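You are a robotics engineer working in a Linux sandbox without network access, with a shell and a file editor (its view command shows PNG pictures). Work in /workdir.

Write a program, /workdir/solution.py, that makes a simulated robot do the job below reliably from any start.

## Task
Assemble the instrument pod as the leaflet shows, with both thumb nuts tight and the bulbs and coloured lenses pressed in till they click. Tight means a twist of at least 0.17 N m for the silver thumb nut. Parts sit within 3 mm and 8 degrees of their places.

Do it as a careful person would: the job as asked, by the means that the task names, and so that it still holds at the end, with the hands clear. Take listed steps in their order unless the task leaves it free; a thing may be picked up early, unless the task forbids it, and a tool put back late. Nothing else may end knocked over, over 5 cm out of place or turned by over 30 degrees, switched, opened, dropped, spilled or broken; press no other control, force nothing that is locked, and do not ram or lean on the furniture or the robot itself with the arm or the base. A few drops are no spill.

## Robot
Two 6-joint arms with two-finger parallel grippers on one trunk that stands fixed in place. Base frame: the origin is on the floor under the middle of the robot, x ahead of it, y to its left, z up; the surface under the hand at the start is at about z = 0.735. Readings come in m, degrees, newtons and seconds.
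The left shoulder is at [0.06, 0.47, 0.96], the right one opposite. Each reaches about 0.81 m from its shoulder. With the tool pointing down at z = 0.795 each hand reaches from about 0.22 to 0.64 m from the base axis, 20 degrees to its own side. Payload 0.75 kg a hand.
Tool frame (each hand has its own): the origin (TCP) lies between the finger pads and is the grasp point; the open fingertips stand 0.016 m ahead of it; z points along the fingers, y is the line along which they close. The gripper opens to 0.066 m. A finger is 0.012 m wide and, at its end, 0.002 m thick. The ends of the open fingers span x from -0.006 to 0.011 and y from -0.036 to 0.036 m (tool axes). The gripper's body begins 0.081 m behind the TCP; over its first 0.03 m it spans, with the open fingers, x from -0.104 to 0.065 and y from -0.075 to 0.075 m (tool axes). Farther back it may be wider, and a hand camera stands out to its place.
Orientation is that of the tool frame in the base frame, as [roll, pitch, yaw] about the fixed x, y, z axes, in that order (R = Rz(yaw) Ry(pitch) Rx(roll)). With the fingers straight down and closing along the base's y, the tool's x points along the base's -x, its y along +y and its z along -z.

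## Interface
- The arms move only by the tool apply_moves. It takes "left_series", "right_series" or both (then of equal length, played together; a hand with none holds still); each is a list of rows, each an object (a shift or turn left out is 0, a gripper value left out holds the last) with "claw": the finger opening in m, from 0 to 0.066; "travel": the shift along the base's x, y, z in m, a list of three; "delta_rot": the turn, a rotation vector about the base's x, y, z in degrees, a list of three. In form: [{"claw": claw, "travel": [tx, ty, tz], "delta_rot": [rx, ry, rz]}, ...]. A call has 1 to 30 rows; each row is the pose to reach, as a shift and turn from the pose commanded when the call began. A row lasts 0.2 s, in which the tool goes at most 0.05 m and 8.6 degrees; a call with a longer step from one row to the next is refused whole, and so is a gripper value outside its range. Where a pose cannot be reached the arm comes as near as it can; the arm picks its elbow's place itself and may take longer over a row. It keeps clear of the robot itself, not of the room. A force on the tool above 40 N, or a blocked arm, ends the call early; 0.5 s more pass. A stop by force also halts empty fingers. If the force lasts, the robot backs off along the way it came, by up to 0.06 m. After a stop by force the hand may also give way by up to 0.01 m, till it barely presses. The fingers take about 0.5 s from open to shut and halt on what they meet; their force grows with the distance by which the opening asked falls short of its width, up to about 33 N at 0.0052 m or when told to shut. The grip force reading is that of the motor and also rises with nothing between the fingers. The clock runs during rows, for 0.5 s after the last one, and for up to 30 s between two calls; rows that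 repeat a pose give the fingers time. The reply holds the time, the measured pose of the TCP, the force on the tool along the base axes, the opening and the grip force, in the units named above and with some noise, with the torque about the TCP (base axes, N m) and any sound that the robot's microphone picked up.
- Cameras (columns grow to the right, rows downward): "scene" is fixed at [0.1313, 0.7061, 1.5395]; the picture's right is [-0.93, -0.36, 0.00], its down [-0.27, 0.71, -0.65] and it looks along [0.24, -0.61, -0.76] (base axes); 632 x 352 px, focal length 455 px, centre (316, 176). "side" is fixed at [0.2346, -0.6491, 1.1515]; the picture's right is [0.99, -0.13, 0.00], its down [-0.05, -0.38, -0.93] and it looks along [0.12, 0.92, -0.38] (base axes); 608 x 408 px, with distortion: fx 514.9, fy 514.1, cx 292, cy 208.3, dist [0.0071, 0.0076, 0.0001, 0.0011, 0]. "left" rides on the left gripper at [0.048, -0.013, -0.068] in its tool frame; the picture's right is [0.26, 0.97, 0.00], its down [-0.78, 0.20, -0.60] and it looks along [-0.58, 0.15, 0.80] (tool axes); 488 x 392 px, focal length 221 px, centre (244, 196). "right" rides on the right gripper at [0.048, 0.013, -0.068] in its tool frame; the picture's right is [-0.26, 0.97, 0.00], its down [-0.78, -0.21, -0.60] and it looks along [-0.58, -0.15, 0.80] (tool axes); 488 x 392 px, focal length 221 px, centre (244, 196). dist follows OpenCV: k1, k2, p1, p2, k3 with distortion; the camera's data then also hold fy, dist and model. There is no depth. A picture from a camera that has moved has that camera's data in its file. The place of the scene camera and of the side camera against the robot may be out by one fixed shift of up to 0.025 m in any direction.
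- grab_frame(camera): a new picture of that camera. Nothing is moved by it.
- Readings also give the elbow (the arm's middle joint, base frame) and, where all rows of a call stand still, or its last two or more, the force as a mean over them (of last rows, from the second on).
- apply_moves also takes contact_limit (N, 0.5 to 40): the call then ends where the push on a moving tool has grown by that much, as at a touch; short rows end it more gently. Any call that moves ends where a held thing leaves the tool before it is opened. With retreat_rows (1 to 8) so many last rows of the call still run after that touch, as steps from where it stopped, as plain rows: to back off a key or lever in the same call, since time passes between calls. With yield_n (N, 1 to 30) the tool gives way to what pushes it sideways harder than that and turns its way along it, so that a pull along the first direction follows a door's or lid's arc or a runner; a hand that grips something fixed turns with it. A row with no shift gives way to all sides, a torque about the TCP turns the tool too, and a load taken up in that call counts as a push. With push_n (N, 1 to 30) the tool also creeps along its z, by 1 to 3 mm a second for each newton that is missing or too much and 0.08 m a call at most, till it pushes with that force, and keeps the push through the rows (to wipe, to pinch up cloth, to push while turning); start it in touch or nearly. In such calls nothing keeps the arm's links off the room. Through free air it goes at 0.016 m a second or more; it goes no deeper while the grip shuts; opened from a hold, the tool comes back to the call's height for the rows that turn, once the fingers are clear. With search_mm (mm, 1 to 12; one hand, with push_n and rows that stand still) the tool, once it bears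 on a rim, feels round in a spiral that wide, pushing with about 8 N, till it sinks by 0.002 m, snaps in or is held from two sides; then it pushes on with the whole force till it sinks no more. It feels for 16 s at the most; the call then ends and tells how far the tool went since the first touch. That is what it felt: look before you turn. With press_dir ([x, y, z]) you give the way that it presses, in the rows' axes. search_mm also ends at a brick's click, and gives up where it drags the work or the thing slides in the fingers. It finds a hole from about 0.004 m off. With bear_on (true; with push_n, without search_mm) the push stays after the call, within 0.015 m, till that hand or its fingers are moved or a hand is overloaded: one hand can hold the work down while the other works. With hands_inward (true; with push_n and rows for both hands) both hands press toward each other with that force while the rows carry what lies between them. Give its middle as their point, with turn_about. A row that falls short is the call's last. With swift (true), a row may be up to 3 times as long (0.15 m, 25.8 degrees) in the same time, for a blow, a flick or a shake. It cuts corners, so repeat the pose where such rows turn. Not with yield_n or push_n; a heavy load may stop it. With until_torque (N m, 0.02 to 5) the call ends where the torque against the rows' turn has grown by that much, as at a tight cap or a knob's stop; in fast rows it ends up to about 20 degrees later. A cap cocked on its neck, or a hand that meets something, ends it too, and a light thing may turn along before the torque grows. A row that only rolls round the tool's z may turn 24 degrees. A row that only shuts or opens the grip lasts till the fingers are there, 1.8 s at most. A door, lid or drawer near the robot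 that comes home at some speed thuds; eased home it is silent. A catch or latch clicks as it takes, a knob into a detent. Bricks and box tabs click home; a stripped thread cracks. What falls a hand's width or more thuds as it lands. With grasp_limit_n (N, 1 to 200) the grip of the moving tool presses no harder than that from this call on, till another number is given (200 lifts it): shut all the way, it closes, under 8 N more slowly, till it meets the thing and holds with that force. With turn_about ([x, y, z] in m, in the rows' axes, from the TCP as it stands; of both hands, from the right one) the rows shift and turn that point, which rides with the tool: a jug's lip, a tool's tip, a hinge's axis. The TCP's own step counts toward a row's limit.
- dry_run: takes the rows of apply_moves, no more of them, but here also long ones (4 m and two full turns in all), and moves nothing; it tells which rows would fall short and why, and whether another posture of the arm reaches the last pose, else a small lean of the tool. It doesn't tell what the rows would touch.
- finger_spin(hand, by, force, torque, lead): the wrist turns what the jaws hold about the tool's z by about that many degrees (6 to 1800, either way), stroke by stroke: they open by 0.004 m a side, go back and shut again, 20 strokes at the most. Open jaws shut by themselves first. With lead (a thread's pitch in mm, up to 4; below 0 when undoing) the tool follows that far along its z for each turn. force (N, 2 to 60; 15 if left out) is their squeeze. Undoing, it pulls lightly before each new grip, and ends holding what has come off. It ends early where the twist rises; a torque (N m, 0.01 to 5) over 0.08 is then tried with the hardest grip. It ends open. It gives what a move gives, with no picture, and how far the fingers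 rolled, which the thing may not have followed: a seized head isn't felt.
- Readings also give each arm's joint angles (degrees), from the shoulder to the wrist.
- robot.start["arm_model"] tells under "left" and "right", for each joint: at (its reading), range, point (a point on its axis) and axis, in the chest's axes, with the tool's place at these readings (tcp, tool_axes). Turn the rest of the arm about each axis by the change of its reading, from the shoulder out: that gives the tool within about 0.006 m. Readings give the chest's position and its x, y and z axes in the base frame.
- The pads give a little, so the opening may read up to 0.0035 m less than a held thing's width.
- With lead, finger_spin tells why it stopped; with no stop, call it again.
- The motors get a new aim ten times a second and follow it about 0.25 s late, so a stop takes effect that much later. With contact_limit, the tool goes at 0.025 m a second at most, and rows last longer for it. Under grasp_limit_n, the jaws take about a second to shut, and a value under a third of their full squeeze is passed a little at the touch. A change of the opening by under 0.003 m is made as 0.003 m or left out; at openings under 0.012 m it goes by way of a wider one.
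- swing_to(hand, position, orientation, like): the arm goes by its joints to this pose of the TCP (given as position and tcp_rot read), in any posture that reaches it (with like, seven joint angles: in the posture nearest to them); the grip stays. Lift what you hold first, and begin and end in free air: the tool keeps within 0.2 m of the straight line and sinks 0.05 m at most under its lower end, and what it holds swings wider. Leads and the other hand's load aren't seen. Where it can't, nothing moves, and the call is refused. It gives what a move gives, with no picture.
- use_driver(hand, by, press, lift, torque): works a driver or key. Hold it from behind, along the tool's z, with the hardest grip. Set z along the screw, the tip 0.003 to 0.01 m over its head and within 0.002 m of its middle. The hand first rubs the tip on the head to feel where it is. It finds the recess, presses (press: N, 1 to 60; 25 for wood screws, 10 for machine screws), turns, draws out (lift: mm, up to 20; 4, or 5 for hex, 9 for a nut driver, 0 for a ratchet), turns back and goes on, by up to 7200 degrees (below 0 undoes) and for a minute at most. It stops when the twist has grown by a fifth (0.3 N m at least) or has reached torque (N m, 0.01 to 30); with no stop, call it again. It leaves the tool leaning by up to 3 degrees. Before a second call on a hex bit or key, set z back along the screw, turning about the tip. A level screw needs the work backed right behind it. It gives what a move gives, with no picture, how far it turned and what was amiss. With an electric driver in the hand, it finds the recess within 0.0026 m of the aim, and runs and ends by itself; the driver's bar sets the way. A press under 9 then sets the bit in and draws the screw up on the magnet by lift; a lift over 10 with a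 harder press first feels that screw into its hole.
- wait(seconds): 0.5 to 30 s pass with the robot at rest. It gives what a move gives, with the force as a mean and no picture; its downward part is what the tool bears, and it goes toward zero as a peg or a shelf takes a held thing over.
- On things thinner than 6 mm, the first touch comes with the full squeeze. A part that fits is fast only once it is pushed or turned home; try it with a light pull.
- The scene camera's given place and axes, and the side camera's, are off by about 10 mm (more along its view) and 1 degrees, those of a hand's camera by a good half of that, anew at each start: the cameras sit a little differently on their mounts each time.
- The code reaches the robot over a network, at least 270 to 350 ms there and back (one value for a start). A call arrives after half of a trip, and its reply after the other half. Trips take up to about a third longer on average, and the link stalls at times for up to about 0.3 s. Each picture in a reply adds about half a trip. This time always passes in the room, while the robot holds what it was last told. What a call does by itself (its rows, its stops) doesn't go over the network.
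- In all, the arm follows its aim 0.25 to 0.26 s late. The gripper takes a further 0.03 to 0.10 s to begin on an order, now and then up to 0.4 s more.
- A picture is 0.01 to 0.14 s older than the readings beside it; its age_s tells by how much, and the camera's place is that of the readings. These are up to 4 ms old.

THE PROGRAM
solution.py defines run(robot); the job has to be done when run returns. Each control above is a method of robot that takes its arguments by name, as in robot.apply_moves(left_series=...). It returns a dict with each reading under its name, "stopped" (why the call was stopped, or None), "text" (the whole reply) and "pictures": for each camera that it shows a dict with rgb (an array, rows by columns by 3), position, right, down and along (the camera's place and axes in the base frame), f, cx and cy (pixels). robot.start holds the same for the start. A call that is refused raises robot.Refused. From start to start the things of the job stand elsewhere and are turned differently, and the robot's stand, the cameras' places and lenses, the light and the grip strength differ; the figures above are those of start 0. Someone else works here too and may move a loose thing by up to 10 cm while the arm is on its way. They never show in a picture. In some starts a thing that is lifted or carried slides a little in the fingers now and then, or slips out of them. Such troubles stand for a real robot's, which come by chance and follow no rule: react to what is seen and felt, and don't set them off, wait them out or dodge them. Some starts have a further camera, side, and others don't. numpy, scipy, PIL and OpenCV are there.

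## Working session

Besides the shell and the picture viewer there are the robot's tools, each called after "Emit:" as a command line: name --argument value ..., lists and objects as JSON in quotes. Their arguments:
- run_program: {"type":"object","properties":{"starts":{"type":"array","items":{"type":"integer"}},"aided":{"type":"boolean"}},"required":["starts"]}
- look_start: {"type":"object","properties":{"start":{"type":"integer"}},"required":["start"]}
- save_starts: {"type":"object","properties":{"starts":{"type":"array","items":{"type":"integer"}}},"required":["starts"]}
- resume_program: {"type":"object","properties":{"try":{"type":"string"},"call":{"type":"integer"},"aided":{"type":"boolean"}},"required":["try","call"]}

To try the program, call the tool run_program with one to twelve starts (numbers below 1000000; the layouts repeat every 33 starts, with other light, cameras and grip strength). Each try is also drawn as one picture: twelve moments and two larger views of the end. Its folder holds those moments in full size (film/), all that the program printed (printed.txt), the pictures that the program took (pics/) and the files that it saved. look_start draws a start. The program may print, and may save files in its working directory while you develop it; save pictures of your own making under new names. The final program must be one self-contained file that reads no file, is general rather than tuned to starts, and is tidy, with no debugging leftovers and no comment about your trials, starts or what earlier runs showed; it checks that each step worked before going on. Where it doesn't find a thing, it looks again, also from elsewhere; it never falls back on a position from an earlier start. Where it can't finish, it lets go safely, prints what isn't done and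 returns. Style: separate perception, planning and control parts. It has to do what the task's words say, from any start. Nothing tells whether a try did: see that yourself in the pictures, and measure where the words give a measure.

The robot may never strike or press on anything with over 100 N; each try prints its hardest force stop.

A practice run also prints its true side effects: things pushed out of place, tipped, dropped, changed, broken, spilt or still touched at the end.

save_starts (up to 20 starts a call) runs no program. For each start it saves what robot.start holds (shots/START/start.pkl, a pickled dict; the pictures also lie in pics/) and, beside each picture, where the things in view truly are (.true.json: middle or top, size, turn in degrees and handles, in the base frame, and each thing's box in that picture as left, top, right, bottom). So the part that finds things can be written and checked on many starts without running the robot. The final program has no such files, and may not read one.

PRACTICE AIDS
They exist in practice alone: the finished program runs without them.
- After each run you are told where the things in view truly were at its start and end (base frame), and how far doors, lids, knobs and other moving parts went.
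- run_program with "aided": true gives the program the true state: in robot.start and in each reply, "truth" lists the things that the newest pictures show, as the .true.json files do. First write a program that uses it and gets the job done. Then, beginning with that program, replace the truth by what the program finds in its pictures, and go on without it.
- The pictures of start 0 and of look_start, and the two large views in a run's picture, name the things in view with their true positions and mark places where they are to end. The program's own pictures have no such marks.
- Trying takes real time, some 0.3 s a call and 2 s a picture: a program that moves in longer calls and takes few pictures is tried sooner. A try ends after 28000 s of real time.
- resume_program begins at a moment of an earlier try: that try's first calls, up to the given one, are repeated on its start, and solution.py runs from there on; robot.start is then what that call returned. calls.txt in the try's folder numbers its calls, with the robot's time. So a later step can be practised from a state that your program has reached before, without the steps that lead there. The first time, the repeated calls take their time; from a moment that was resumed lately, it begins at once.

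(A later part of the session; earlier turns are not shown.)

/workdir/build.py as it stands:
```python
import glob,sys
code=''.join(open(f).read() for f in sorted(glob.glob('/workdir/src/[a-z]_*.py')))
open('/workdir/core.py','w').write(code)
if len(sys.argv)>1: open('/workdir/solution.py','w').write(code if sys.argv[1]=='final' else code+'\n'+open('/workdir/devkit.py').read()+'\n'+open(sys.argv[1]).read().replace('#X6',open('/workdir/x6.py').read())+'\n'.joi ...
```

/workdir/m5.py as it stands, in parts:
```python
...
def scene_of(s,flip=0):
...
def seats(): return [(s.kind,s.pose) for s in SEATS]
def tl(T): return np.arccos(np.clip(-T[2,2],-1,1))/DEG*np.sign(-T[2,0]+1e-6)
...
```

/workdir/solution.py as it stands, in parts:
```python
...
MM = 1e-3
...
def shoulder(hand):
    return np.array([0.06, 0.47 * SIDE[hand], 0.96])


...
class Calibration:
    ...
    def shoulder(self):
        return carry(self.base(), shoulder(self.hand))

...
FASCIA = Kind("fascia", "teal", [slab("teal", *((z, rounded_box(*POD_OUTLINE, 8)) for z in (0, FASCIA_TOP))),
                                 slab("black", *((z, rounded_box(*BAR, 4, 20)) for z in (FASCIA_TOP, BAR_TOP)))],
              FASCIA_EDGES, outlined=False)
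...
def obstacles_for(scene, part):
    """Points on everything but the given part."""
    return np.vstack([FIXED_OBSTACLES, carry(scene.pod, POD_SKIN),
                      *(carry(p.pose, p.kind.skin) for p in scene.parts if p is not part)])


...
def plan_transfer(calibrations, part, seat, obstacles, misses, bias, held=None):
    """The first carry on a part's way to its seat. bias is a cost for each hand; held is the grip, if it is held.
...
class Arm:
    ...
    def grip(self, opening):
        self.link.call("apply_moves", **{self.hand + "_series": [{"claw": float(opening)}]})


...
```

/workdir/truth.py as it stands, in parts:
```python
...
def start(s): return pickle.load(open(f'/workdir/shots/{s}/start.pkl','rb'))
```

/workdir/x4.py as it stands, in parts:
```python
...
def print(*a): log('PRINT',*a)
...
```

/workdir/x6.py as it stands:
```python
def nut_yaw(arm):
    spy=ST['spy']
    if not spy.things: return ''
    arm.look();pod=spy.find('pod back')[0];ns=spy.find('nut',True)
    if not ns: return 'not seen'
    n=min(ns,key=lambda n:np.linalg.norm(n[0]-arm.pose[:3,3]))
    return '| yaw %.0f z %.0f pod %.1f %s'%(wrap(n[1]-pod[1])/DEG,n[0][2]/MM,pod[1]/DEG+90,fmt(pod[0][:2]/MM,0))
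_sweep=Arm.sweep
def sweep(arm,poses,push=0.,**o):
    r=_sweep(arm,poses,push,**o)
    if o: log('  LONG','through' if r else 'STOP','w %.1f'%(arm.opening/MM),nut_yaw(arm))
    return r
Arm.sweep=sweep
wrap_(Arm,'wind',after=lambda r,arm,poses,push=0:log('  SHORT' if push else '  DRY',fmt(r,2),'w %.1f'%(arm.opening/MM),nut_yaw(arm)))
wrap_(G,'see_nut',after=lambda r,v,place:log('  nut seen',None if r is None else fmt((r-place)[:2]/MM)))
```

View /workdir/runs/024_start115/film.png

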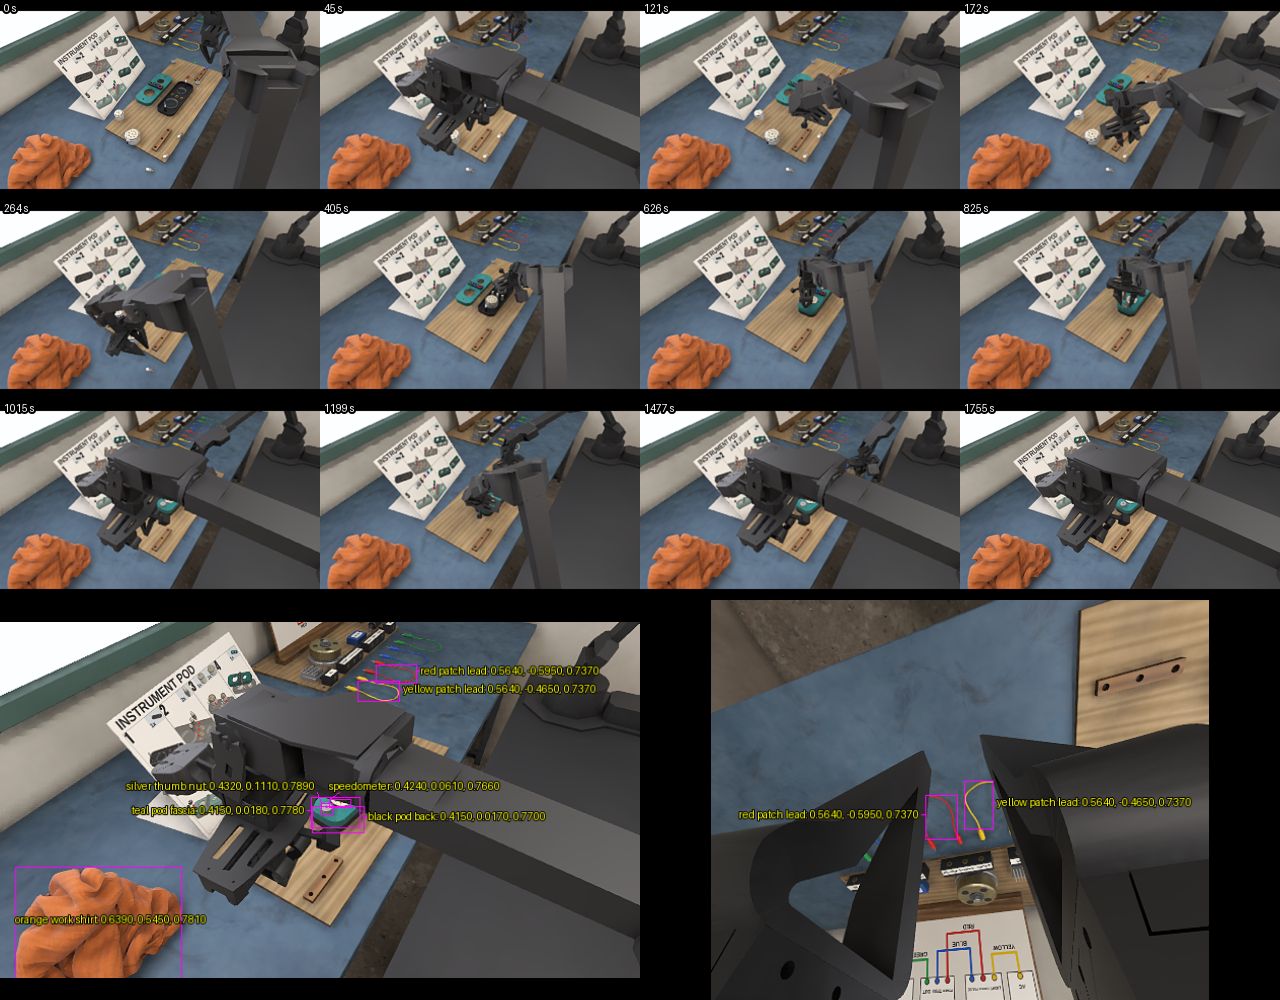

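```bash
cd /workdir && cat dv.py | head -60; python3 build.py >/dev/null 2>&1; cmp solution.py final_024.py; python3 - <<'E'
from m5 import *
for s in range(33):
    sc,cals=scene_of(s)
    p=[p for p in sc.parts if p.kind is FASCIA][0]
    # earlier parts fitted
    for K,seat in seats()[:5]:
        q=[q for q in sc.parts if q.kind is K and q.seat is None][0];q.seat=seat;q.pose=seat
    seat=seats()[5][1]
    o=''
    for bias in ((0,0),(0,np.inf),(np.inf,0)):
        try:
            tr=plan_transfer(cals,p,seat,obstacles_for(sc,p),([],[]),bias)
            o+=' %s %s %.0f/%.0f (%.1f);'%('LR'[tr.hand],'final' if tr.final else 'relay',tl(tr.start@tr.grip.approach),tl(tr.goal@tr.grip.tool),tr.cost)
        except Failed: o+=' FAIL;'
    print(s,(p.middle/MM).round(),[round(float(np.linalg.norm((c.shoulder()-p.middle)[:2])),3) for c in cals],o,flush=True)
E
```

```text
from core import *
import pickle,glob
from PIL import Image
np.set_printoptions(precision=2,suppress=True,linewidth=190)
U6=np.repeat([MM,DEG],3)
class Lazy(dict):
    def __missing__(e,k):
        if k!='v': raise KeyError(k)
        rgb=cv2.imdecode(e['rgb'],1).astype(np.float32)/.8 if e['rgb'].ndim<3 else e['rgb'].astype(np.float32)
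        h=e['hidden'];h=np.unpackbits(h).reshape(rgb.shape[:2])>0 if h is not None and h.ndim==1 else h
        e['v']=View(rgb,221.3,np.array([243.5,195.5]),e['pose'],h);return e['v']
def load(run):
    D=pickle.load(open(f'/workdir/runs/{run}/V.pkl','rb'));D['V']=[Lazy(e,run=run) for e in D['V']];return D
def crop(v,p,r,size=240,marks=(),text=''):
    "crop of radius r (m) round the point p"
    u=v.project(p);k=size/2/(r*v.focal/np.linalg.norm(v.eye-p));M=np.array([[k,0,size/2-k*u[0]],[0,k,size/2-k*u[1]]])
    o=cv2.warpAffine(np.clip(v.rgb,0,255).astype(np.uint8),M,(size,size),flags=cv2.INTER_CUBIC)
    for pts,col in marks:
        for w in v.project(pts).reshape(-1,2): cv2.circle(o,tuple(np.round(np.clip(M@np.r_[w,1],-999,9999)).astype(int)),1 if k>3.5 else 0,col,-1)
    if text: cv2.putText(o,text,(3,14),0,.45,(255,255,0))
    return o
def sheet(tiles,cols,out='/workdir/v/a.png'):
    tiles=list(tiles);tiles+=[tiles[0]*0]*(-len(tiles)%cols)
    Image.fromarray(np.vstack([np.hstack(tiles[i:i+cols]) for i in range(0,len(tiles),cols)])).save(out)
def overlay(v,P,sc=1,col=(255,0,255)):
    o=cv2.resize(np.clip(v.rgb,0,255).astype(np.uint8),None,fx=sc,fy=sc,interpolation=cv2.INTER_CUBIC if sc>1 else cv2.INTER_AREA)
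    for u in v.project(P[View.sees(View(v.rgb,v.focal,v.centre,v.pose),P)]): 
        u=np.round((u+.5)*sc-.5).astype(int);o[u[1],u[0]]=col;o[u[1],min(u[0]+1,o.shape[1]-1)]=col
    return o
0 [117.  -0.  14.] [0.569, 0.744]  L final -15/-15 (0.1); L final -15/-15 (0.1); FAIL;
1 [117.   0.  14.] [0.654, 0.61]  R final -22/-22 (0.3); L relay -45/-45 (4.0); R final -22/-22 (0.3);
2 [117.   0.  14.] [0.723, 0.683]  R final -38/-38 (1.7); FAIL; R final -38/-38 (1.7);
3 [136. -53.  14.] [0.778, 0.596]  R final -15/-15 (0.1); FAIL; R final -15/-15 (0.1);
4 [117.   0.  14.] [0.652, 0.68]  L final -38/-38 (1.1); L final -38/-38 (1.1); FAIL;
5 [117.   1.  14.] [0.603, 0.845]  L final -22/-22 (0.2); L final -22/-22 (0.2); FAIL;
6 [117.  -0.  14.] [0.636, 0.617]  R final -22/-22 (0.3); L final -30/-30 (1.6); R final -22/-22 (0.3);
7 [117.  -1.  14.] [0.558, 0.718]  L final -15/-15 (0.1); L final -15/-15 (0.1); FAIL;
8 [117.   0.  14.] [0.548, 0.725]  L final -7/-7 (0.0); L final -7/-7 (0.0); FAIL;
9 [117.   0.  14.] [0.725, 0.612]  R final -22/-22 (0.3); FAIL; R final -22/-22 (0.3);
10 [117.   0.  14.] [0.602, 0.737]  L final -22/-22 (0.3); L final -22/-22 (0.3); FAIL;
11 [117.  -1.  14.] [0.573, 0.772]  L final -15/-15 (0.1); L final -15/-15 (0.1); FAIL;
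12 [117.  -0.  14.] [0.615, 0.646]  L final -30/-30 (0.6); L final -30/-30 (0.6); R final -30/-30 (0.9);
13 [104.  13.  14.] [0.634, 0.681]  L relay -30/-30 (2.1); L relay -30/-30 (2.1); FAIL;
14 [117.  -1.  14.] [0.75, 0.683]  R final -38/-38 (1.4); FAIL; R final -38/-38 (1.4);
15 [117.   1.  14.] [0.711, 0.635]  R final -30/-30 (0.4); FAIL; R final -30/-30 (0.4);
16 [117.   0.  14.] [0.662, 0.677]  L final -38/-38 (1.4); L final -38/-38 (1.4); FAIL;
17 [150. -65.  14.] [0.649, 0.731]  L final -22/-22 (1.4); L final -22/-22 (1.4); FAIL;
18 [117.   0.  14.] [0.581, 0.685]  L final -15/-15 (0.2); L final -15/-15 (0.2); FAIL;
19 [117.  -0.  14.] [0.683, 0.643]  R final -30/-30 (0.6); FAIL; R final -30/-30 (0.6);
20 [117.  -1.  14.] [0.659, 0.703]  L final -38/-38 (1.2); L final -38/-38 (1.2); FAIL;
21 [126.  48.  14.] [0.694, 0.637]  R final -22/-22 (2.1); FAIL; R final -22/-22 (2.1);
22 [117.   0.  14.] [0.652, 0.68]  L final -38/-38 (1.1); L final -38/-38 (1.1); FAIL;
23 [117.   0.  14.] [0.648, 0.676]  L final -38/-38 (0.9); L final -38/-38 (0.9); FAIL;
24 [117.  -0.  14.] [0.525, 0.67]  L final -7/-7 (0.0); L final -7/-7 (0.0); FAIL;
25 [117.   0.  14.] [0.526, 0.767]  L final -7/-7 (0.0); L final -7/-7 (0.0); FAIL;
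26 [117.  -0.  14.] [0.633, 0.689]  L final -30/-30 (0.6); L final -30/-30 (0.6); FAIL;
27 [117.  -1.  14.] [0.641, 0.62]  R final -22/-22 (0.4); L final -38/-38 (2.8); R final -22/-22 (0.4);
28 [117.   0.  14.] [0.624, 0.577]  R final -15/-15 (0.1); L final -22/-22 (2.0); R final -15/-15 (0.1);
29 [117.   0.  14.] [0.581, 0.685]  L final -15/-15 (0.2); L final -15/-15 (0.2); FAIL;
30 [136.  49.  14.] [0.612, 0.761]  L final -22/-22 (0.3); L final -22/-22 (0.3); FAIL;
31 [125. -76.  14.] [0.712, 0.634]  R relay 30/30 (3.2); FAIL; R relay 30/30 (3.2);
32 [143. -11.  14.] [0.679, 0.691]  R relay 45/45 (4.1); FAIL; R relay 45/45 (4.1);
```

```bash
cd /workdir && awk '$2>400 && $2<600' runs/024_start115/calls.txt | tr '\n' ';'; cat src/g_control.py
```

```text
244 400.3 s grab_frame;245 402.3 s apply_moves;246 404.5 s apply_moves;247 406.7 s apply_moves;248 408.1 s apply_moves;249 409.3 s apply_moves;250 410.5 s apply_moves;251 411.8 s apply_moves;252 414.2 s apply_moves;253 415.9 s swing_to;254 417.6 s swing_to;255 417.9 s grab_frame;256 420.1 s swing_to;257 420.4 s grab_frame;258 423.1 s swing_to;259 423.4 s grab_frame;260 425.4 s swing_to;261 425.7 s grab_frame;262 429.5 s swing_to;263 429.8 s grab_frame;264 431.8 s swing_to;265 432.1 s grab_frame;266 436.0 s swing_to;267 436.3 s grab_frame;268 438.3 s swing_to;269 438.6 s grab_frame;270 442.5 s swing_to;271 442.8 s grab_frame;272 444.9 s swing_to;273 445.1 s grab_frame;274 449.0 s swing_to;275 449.3 s grab_frame;276 451.4 s swing_to;277 451.7 s grab_frame;278 453.4 s apply_moves;279 455.4 s swing_to;280 457.3 s swing_to;281 457.6 s grab_frame;282 459.4 s swing_to;283 461.2 s apply_moves;284 461.5 s grab_frame;285 464.4 s apply_moves;286 465.6 s apply_moves;287 468.3 s apply_moves;288 468.6 s grab_frame;289 470.4 s swing_to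;290 470.7 s grab_frame;291 472.9 s apply_moves;292 473.2 s grab_frame;293 475.2 s apply_moves;294 476.8 s apply_moves;295 478.4 s apply_moves;296 480.7 s apply_moves;297 482.7 s apply_moves;298 484.1 s apply_moves;299 486.2 s apply_moves;300 488.2 s apply_moves;301 489.6 s apply_moves;302 491.4 s apply_moves;303 491.7 s grab_frame;304 493.8 s apply_moves;305 496.0 s apply_moves;306 498.0 s apply_moves;307 499.8 s apply_moves;308 501.2 s apply_moves;309 503.3 s apply_moves;310 504.7 s apply_moves;311 505.9 s apply_moves;312 507.1 s apply_moves;313 508.4 s apply_moves;314 510.4 s apply_moves;315 512.8 s swing_to;316 513.1 s grab_frame;317 515.3 s swing_to;318 515.6 s grab_frame;319 518.0 s swing_to;320 520.1 s swing_to;321 520.4 s grab_frame;322 521.9 s swing_to;323 524.0 s swing_to;324 525.2 s swing_to;325 525.5 s grab_frame;326 527.9 s apply_moves;327 529.1 s swing_to;328 531.4 s swing_to;329 532.6 s swing_to;330 535.0 s apply_moves;331 535.4 s grab_frame;332 537.8 s apply_moves;333 539.0 s apply_moves;334 541.6 s apply_moves;335 541.9 s grab_frame;336 543.3 s swing_to;337 545.4 s swing_to;338 547.4 s swing_to;339 549.4 s swing_to;340 550.6 s swing_to;341 550.9 s grab_frame;342 552.8 s apply_moves;343 553.1 s grab_frame;344 555.2 s apply_moves;345 557.4 s apply_moves;346 559.4 s apply_moves;347 560.8 s apply_moves;348 562.0 s apply_moves;349 563.3 s apply_moves;350 564.5 s apply_moves;351 566.3 s apply_moves;352 568.0 s swing_to;353 569.8 s swing_to;354 570.0 s grab_frame;355 572.4 s swing_to;356 572.6 s grab_frame;357 575.5 s swing_to;358 576.5 s apply_moves;359 577.7 s apply_moves;360 579.4 s swing_to;361 581.0 s swing_to;362 583.3 s swing_to;363 583.6 s grab_frame;364 585.6 s apply_moves;365 588.0 s apply_moves;366 590.0 s apply_moves;367 591.1 s swing_to;368 591.4 s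 grab_frame;369 593.4 s apply_moves;370 595.8 s apply_moves;371 597.0 s apply_moves;

# ======================================================================================
# Control: the arms
# ======================================================================================

class Link:
    """The robot and its latest readings.

    It keeps the hands' commanded poses, which any stop makes unknown, and whether a part was heard to snap in and
    not to pop out again.
    """

    def __init__(self, robot):
        self.robot, self.reply = robot, robot.start
        self.aims = {}
        self.clicked = False

    def call(self, control, **arguments):
        try:
            self.reply = getattr(self.robot, control)(**arguments)
        except self.robot.Refused as refusal:
            raise Refused(f"{control} was refused: {refusal}") from None
        if self.reply["stopped"]:
            self.aims.clear()
        for sound in re.findall(r"\b(snap|pop)\b", " ".join(re.findall(r"heard:.*", self.reply["text"]))):
            self.clicked = sound == "snap"
        return self.reply


def camera_pose(picture):
    U, _, V = np.linalg.svd(np.array([picture["right"], picture["down"], picture["along"]]).T)
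    T = shift(picture["position"])
    T[:3, :3] = U @ V
    return T


def sag(hand, q):
    """How far the arm's weight draws each joint from its command."""
    L = weight_levers(hand, q)
    return np.array([0, 1.63 * L[0] + 1.76 * L[1], 2.0 * L[2], 3.5 * L[3], 1.95 * L[4], 0]) * DEG


def slack(hand, q):
    """How far a joint's command has to lead before the joint overcomes its friction."""
    return np.array([0.28, 0.1 + 1.365 * abs(weight_levers(hand, q)[1]), 0.42, 0.12, 0.11, 0.26]) * DEG


STIFFNESS = np.array([95, 240, 240, 50, 88, 20])
NO_LOAD = np.zeros((0, 3))


@dataclass
class Grasp:
    """How a held part was taken: the tool's pose, the opening before, its width and its pose in the tool frame."""
    tool: np.ndarray
    opening: float
    width: float
    pose: np.ndarray


class Arm:
    """One arm, moved in true world poses: makes up for its calibration errors, sag and friction."""
    ROW_SHIFT, ROW_TURN, ROWS = 0.047, 8.5 * DEG, 30

    def __init__(self, link, hand):
        self.link, self.hand = link, hand
        start = read_pose(link.reply, hand)
        self.calibration = Calibration(hand, inv(start) @ camera_pose(link.reply["pictures"][hand]), USUAL_BASE)
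        self.white_balance = np.ones(3)
        self.held = None
        self.grasp = None
        self.parked = False

    @property
    def q(self):
        return read_joints(self.link.reply, self.hand)

    @property
    def pose(self):
        return self.calibration.tool(self.q)

    @property
    def aim(self):
        return self.link.aims.get(self.hand)

    @property
    def bend(self):
        return 1 if self.calibration.wrist_bend(self.q) >= 0 else -1

    @property
    def opening(self):
        return self.link.reply[self.hand + "_gripper_width"]

    @property
    def load(self):
        """The corners of the held part in the tool frame."""
        return carry(self.held.pose, self.held.kind.corners) if self.held else NO_LOAD

    def grips(self, width):
        return -5 * MM < self.opening - width < 2.5 * MM

    def holds(self):
        return self.held is not None and self.grips(self.grasp.width)

    def look(self):
        picture = self.link.robot.grab_frame(camera=self.hand)["pictures"][self.hand]
        view = View((picture["rgb"] * self.white_balance).astype(np.float32), picture["f"],
                    np.array([picture["cx"], picture["cy"]]) - 0.5, self.calibration.mount())
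        view.hidden = hidden_by_hand(view, self.opening, self.held)
        view.pose = self.pose @ view.pose
        return view

    def holding(self, q, push=0.0):
        """The command that holds the joints at q while the fingertips bear their load and push down."""
        force = ((HANDLING[self.held.kind].weight if self.held else 0) - push) * Z
        true = q + self.calibration.offsets(q, self.calibration.x)
        tips = carry(forward(self.hand, true), FINGERTIPS - 2 * MM * Z)
        return q - sag(self.hand, q) + force @ jacobian(self.hand, true, tips)[:3] / STIFFNESS

    def jump(self, command):
        """Sends one joint command, which also makes the commanded pose known."""
        T, like = forward(self.hand, command), np.zeros(7)
        like[READ_INDEX] = command * READ_SIGN[self.hand] / DEG
        self.link.call("swing_to", hand=self.hand, position=T[:3, 3].tolist(), like=like.tolist(),
                       orientation=Rotation.from_matrix(T[:3, :3]).as_euler("xyz", degrees=True).tolist())
        if self.link.reply["stopped"]:
            raise Failed(f"the {self.hand} arm was stopped on its way: {self.link.reply['stopped']}")
        self.link.aims[self.hand] = T

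    def command(self, commands, **options):
        """Sends joint commands as rows, with further rows wherever a step would be too long."""
        if self.aim is None:
            self.jump(self.holding(self.q))
        poses = [self.aim]
        for T in forward(self.hand, np.array(commands)):
            step, last = gap(poses[-1], T), poses[-1]
            n = int(max(np.linalg.norm(step[:3]) / self.ROW_SHIFT, np.linalg.norm(step[3:]) / self.ROW_TURN)) + 1
            poses += [blend(last, T, (k + 1) / n) for k in range(n)]
        for batch in np.array_split(np.array(poses[1:]), (len(poses) - 2) // self.ROWS + 1):
            steps = [gap(self.aim, T) for T in batch]
            rows = [{"travel": s[:3].tolist(), "delta_rot": (s[3:] / DEG).tolist()} for s in steps]
            reply = self.link.call("apply_moves", **{self.hand + "_series": rows}, **options)
            if reply["stopped"] or "out of reach" in reply["text"]:
                self.link.aims.pop(self.hand, None)
                return False
            self.link.aims[self.hand] = batch[-1]
        return True

    def leading(self, path, push):
        """The commands that lead the joints along a path of readings, ahead of their friction."""
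        heading, commands = np.zeros(6), []
        for before, q in zip(path, path[1:]):
            heading = np.where(abs(q - before) > 0.004 * DEG, np.sign(q - before), heading)
            commands.append(self.holding(q, push) + heading * slack(self.hand, q))
        return commands

    def follow(self, path, push=0.0, **options):
        """Goes along a path of readings and lets the joints rest at its end."""
        commands = self.leading(np.vstack([self.q, path]), push)
        return self.command([*commands, commands[-1], self.holding(path[-1], push)], **options)

    def path_through(self, poses):
        path = self.calibration.joints(poses, self.bend)
        if np.isnan(path).any():
            raise Failed(f"the {self.hand} arm cannot reach that far")
        return path

    def line(self, goal, step=0.012):
        """Moves the tool along a straight line, with a slow end."""
        start = self.pose
        way = gap(start, goal)
        rows = int(max(np.linalg.norm(way[:3]) / step, np.linalg.norm(way[3:]) / (5 * DEG))) + 1
        share = np.r_[np.linspace(0, 1 - 0.25 / rows, rows + 1)[1:], 1]
        if not self.follow(self.path_through(np.array([blend(start, goal, t) for t in share]))):
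            raise Failed(f"the {self.hand} arm fell short: {self.link.reply['stopped'] or 'out of reach'}")

    def glide(self, q):
        """Goes straight in joint space by rows."""
        if not self.follow(np.linspace(self.q, q, 4 + int(abs(q - self.q).max() / (4 * DEG)))[1:]):
            raise Failed(f"the {self.hand} arm was stopped on its way")

    def swing(self, *stops):
        """Goes through free air, straight in joint space from stop to stop.

        With a load the robot refuses some swings, and all that take the wrist through straight; rows do those.
        """
        self.parked = False
        for stop in stops:
            start = self.q
            if self.held and start[4] * stop[4] < 0:
                self.glide(stop)
                continue
            for q in np.linspace(start, stop, 2 + int(abs(stop - start).max() / (100 * DEG)))[1:]:
                try:
                    self.jump(self.holding(q) + np.sign(stop - start) * slack(self.hand, q))
                except Refused:
                    self.glide(q)

    def other_arm(self):
        other = next(hand for hand in SIDE if hand != self.hand)
        return arm_balls(other, read_joints(self.link.reply, other))

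    def route(self, q):
        return route(self.calibration, self.q, q, self.opening, self.load, self.other_arm())

    def travel(self, q):
        stops = self.route(q)
        if stops is None:
            raise Failed(f"the {self.hand} arm has no free way")
        self.swing(*stops)

    def hover(self, pose):
        """Travels to the safe height over a pose, in the posture that suits that pose."""
        q, _ = postures(self.calibration, pose[None], min(self.opening, 0.02), APPROACH)
        bend = 1 if self.calibration.wrist_bend(q[0]) >= 0 else -1
        q = self.calibration.joints(overhead(pose, self.opening, self.load), bend)
        if np.isnan(q).any():
            raise Failed(f"the {self.hand} arm cannot reach that far")
        self.travel(q)

    def rise(self):
        """Lifts the hand straight up to the safe height."""
        if lowest(self.pose, self.opening, self.load) < SAFE_HEIGHT - 3 * MM:
            self.line(shift(3 * MM * Z) @ overhead(self.pose, self.opening, self.load))

    def park(self):
        if not self.parked:
            self.travel(inverse(self.hand, tool_pose([0.3, 0.44 * SIDE[self.hand], 1.05], 0, 0)))
            self.parked = True

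    def look_at(self, target, distance, yaw=0, tilt=0):
        """A picture of a place from about the given direction (degrees), or None if the arm can't get there."""
        for q in viewpoints(self.calibration, self.q, np.asarray(target, float), distance, yaw * DEG, tilt * DEG,
                            self.opening, self.load):
            stops = self.route(q)
            if stops:
                self.swing(*stops)
                view = self.look()
                view.hidden |= self.calibration.past_stand(view.eye, view.pixel_points()) < 3 * MM
                return view
        return None

    def settle(self, goal, within, step=0.004, tries=3):
        """Goes to a pose, and corrects while the tool is farther off than within along the world's axes."""
        for _ in range(tries):
            self.line(goal, step)
            if np.all(abs(gap(goal, self.pose)[:3]) < within):
                break

    def push(self, pose, start, end):
        """Holds the tool to a pose while its downward push goes from one force to another."""
        q = self.calibration.joints(pose, self.bend)
        forces = np.linspace(start, end, 2 + int(abs(end - start) / 2.5))[1:]
        return self.command([self.holding(q, force) for force in (*forces, end)])

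    def ease(self, force, rest):
        """Takes a push down to a lighter one."""
        for less in (force / 2.5, rest):
            if rest <= less < force:
                self.push(self.pose, force, less)
                force = less

    def sweep(self, poses, push=0.0, **options):
        """Moves the tool through poses. Says whether it got to the last one."""
        return self.follow(self.path_through(poses), push, **options)

    def wind(self, poses, push=0.0):
        """Turns the tool from the first pose through the others, and returns the torque about the vertical at each."""
        path, torques = self.path_through(poses), []
        for before, q in zip(path, path[1:]):
            if not self.command(self.leading(np.linspace(before, q, 3), push)):
                raise Failed(f"the {self.hand} hand's turn was {self.link.reply['stopped'] or 'out of reach'}")
            torques.append(self.link.reply[self.hand + "_ft_torque"][2])
        return np.array(torques)

    def grip(self, opening):
        self.link.call("apply_moves", **{self.hand + "_series": [{"claw": float(opening)}]})


SLACK_TWIST, SNUG, TIGHT = 0.09, 0.12, 0.17
TIGHT_STROKES, MOST_STROKES = 12, 32


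class Turner:
    """A hand at a thumb nut, which it turns clockwise stroke by stroke."""

    def __init__(self, arm, team, nut):
        self.arm, self.team, self.nut = arm, team, nut

    def poses(self, yaws):
        return self.team.poses(self.arm.calibration, self.nut, yaws)

    def arc(self, start, end):
        return self.poses(np.linspace(start, end, 2 + int(abs(end - start) / 8.4))[1:])

    def come_to(self, yaw):
        """Turns the open fingers about the nut."""
        now = wrap(yaw_of(self.arm.pose) - yaw_of(self.poses(0))) / DEG
        if abs(now - yaw) > 20:
            self.arm.sweep(self.arc(now, yaw))
        self.arm.settle(self.poses(yaw), 1.2 * MM)

    def take(self, yaw):
        self.come_to(yaw)
        self.arm.grip(0)
        if not self.arm.grips(NUT_WIDTH):
            raise Failed("the fingers missed the thumb nut")

    def run_down(self):
        """Turns the nut in long strokes until it resists."""
        arm, half = self.arm, self.team.half
        for _ in range(2 + int(1500 / half)):
            self.take(half)
            through = arm.sweep(self.arc(half, -half), 2, until_torque=SNUG)
            if not through and "torque" not in (arm.link.reply["stopped"] or ""):
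                raise Failed("the fingers slipped off the thumb nut")
            arm.grip(TURNING_OPENING)
            if not through:
                return
        raise Failed("the thumb nut turns without getting tight")

    def draw_tight(self, scene, twists):
        """Turns the nut on in short strokes, and adds the highest twist of each to a list.

        A nut can bind for some strokes and then turn on, and the fingers slip before they could harm the thread, so
        the strokes go on until many have been tight.
        """
        arm, start = self.arm, self.nut
        yaws = self.team.short_stroke(arm.calibration, start)
        self.come_to(yaws[0])
        friction = arm.wind(self.poses(yaws)).mean()
        while np.sum(np.array(twists) >= TIGHT) < TIGHT_STROKES and len(twists) < MOST_STROKES:
            view = arm.look()
            self.nut = see_nut(view, self.nut)
            if self.nut is None or np.linalg.norm(self.nut - start) > 0.018 or not scene.glimpse_pod(view, 0.35):
                raise Failed("the pod has moved")
            self.take(yaws[0])
            twists.append(arm.wind(self.poses(yaws), 2).max() - friction)
            arm.grip(TURNING_OPENING)
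            if len(twists) >= 6 and max(twists[-6:]) < SLACK_TWIST:
                twists.clear()
                raise Failed("the thumb nut still turns freely")
```

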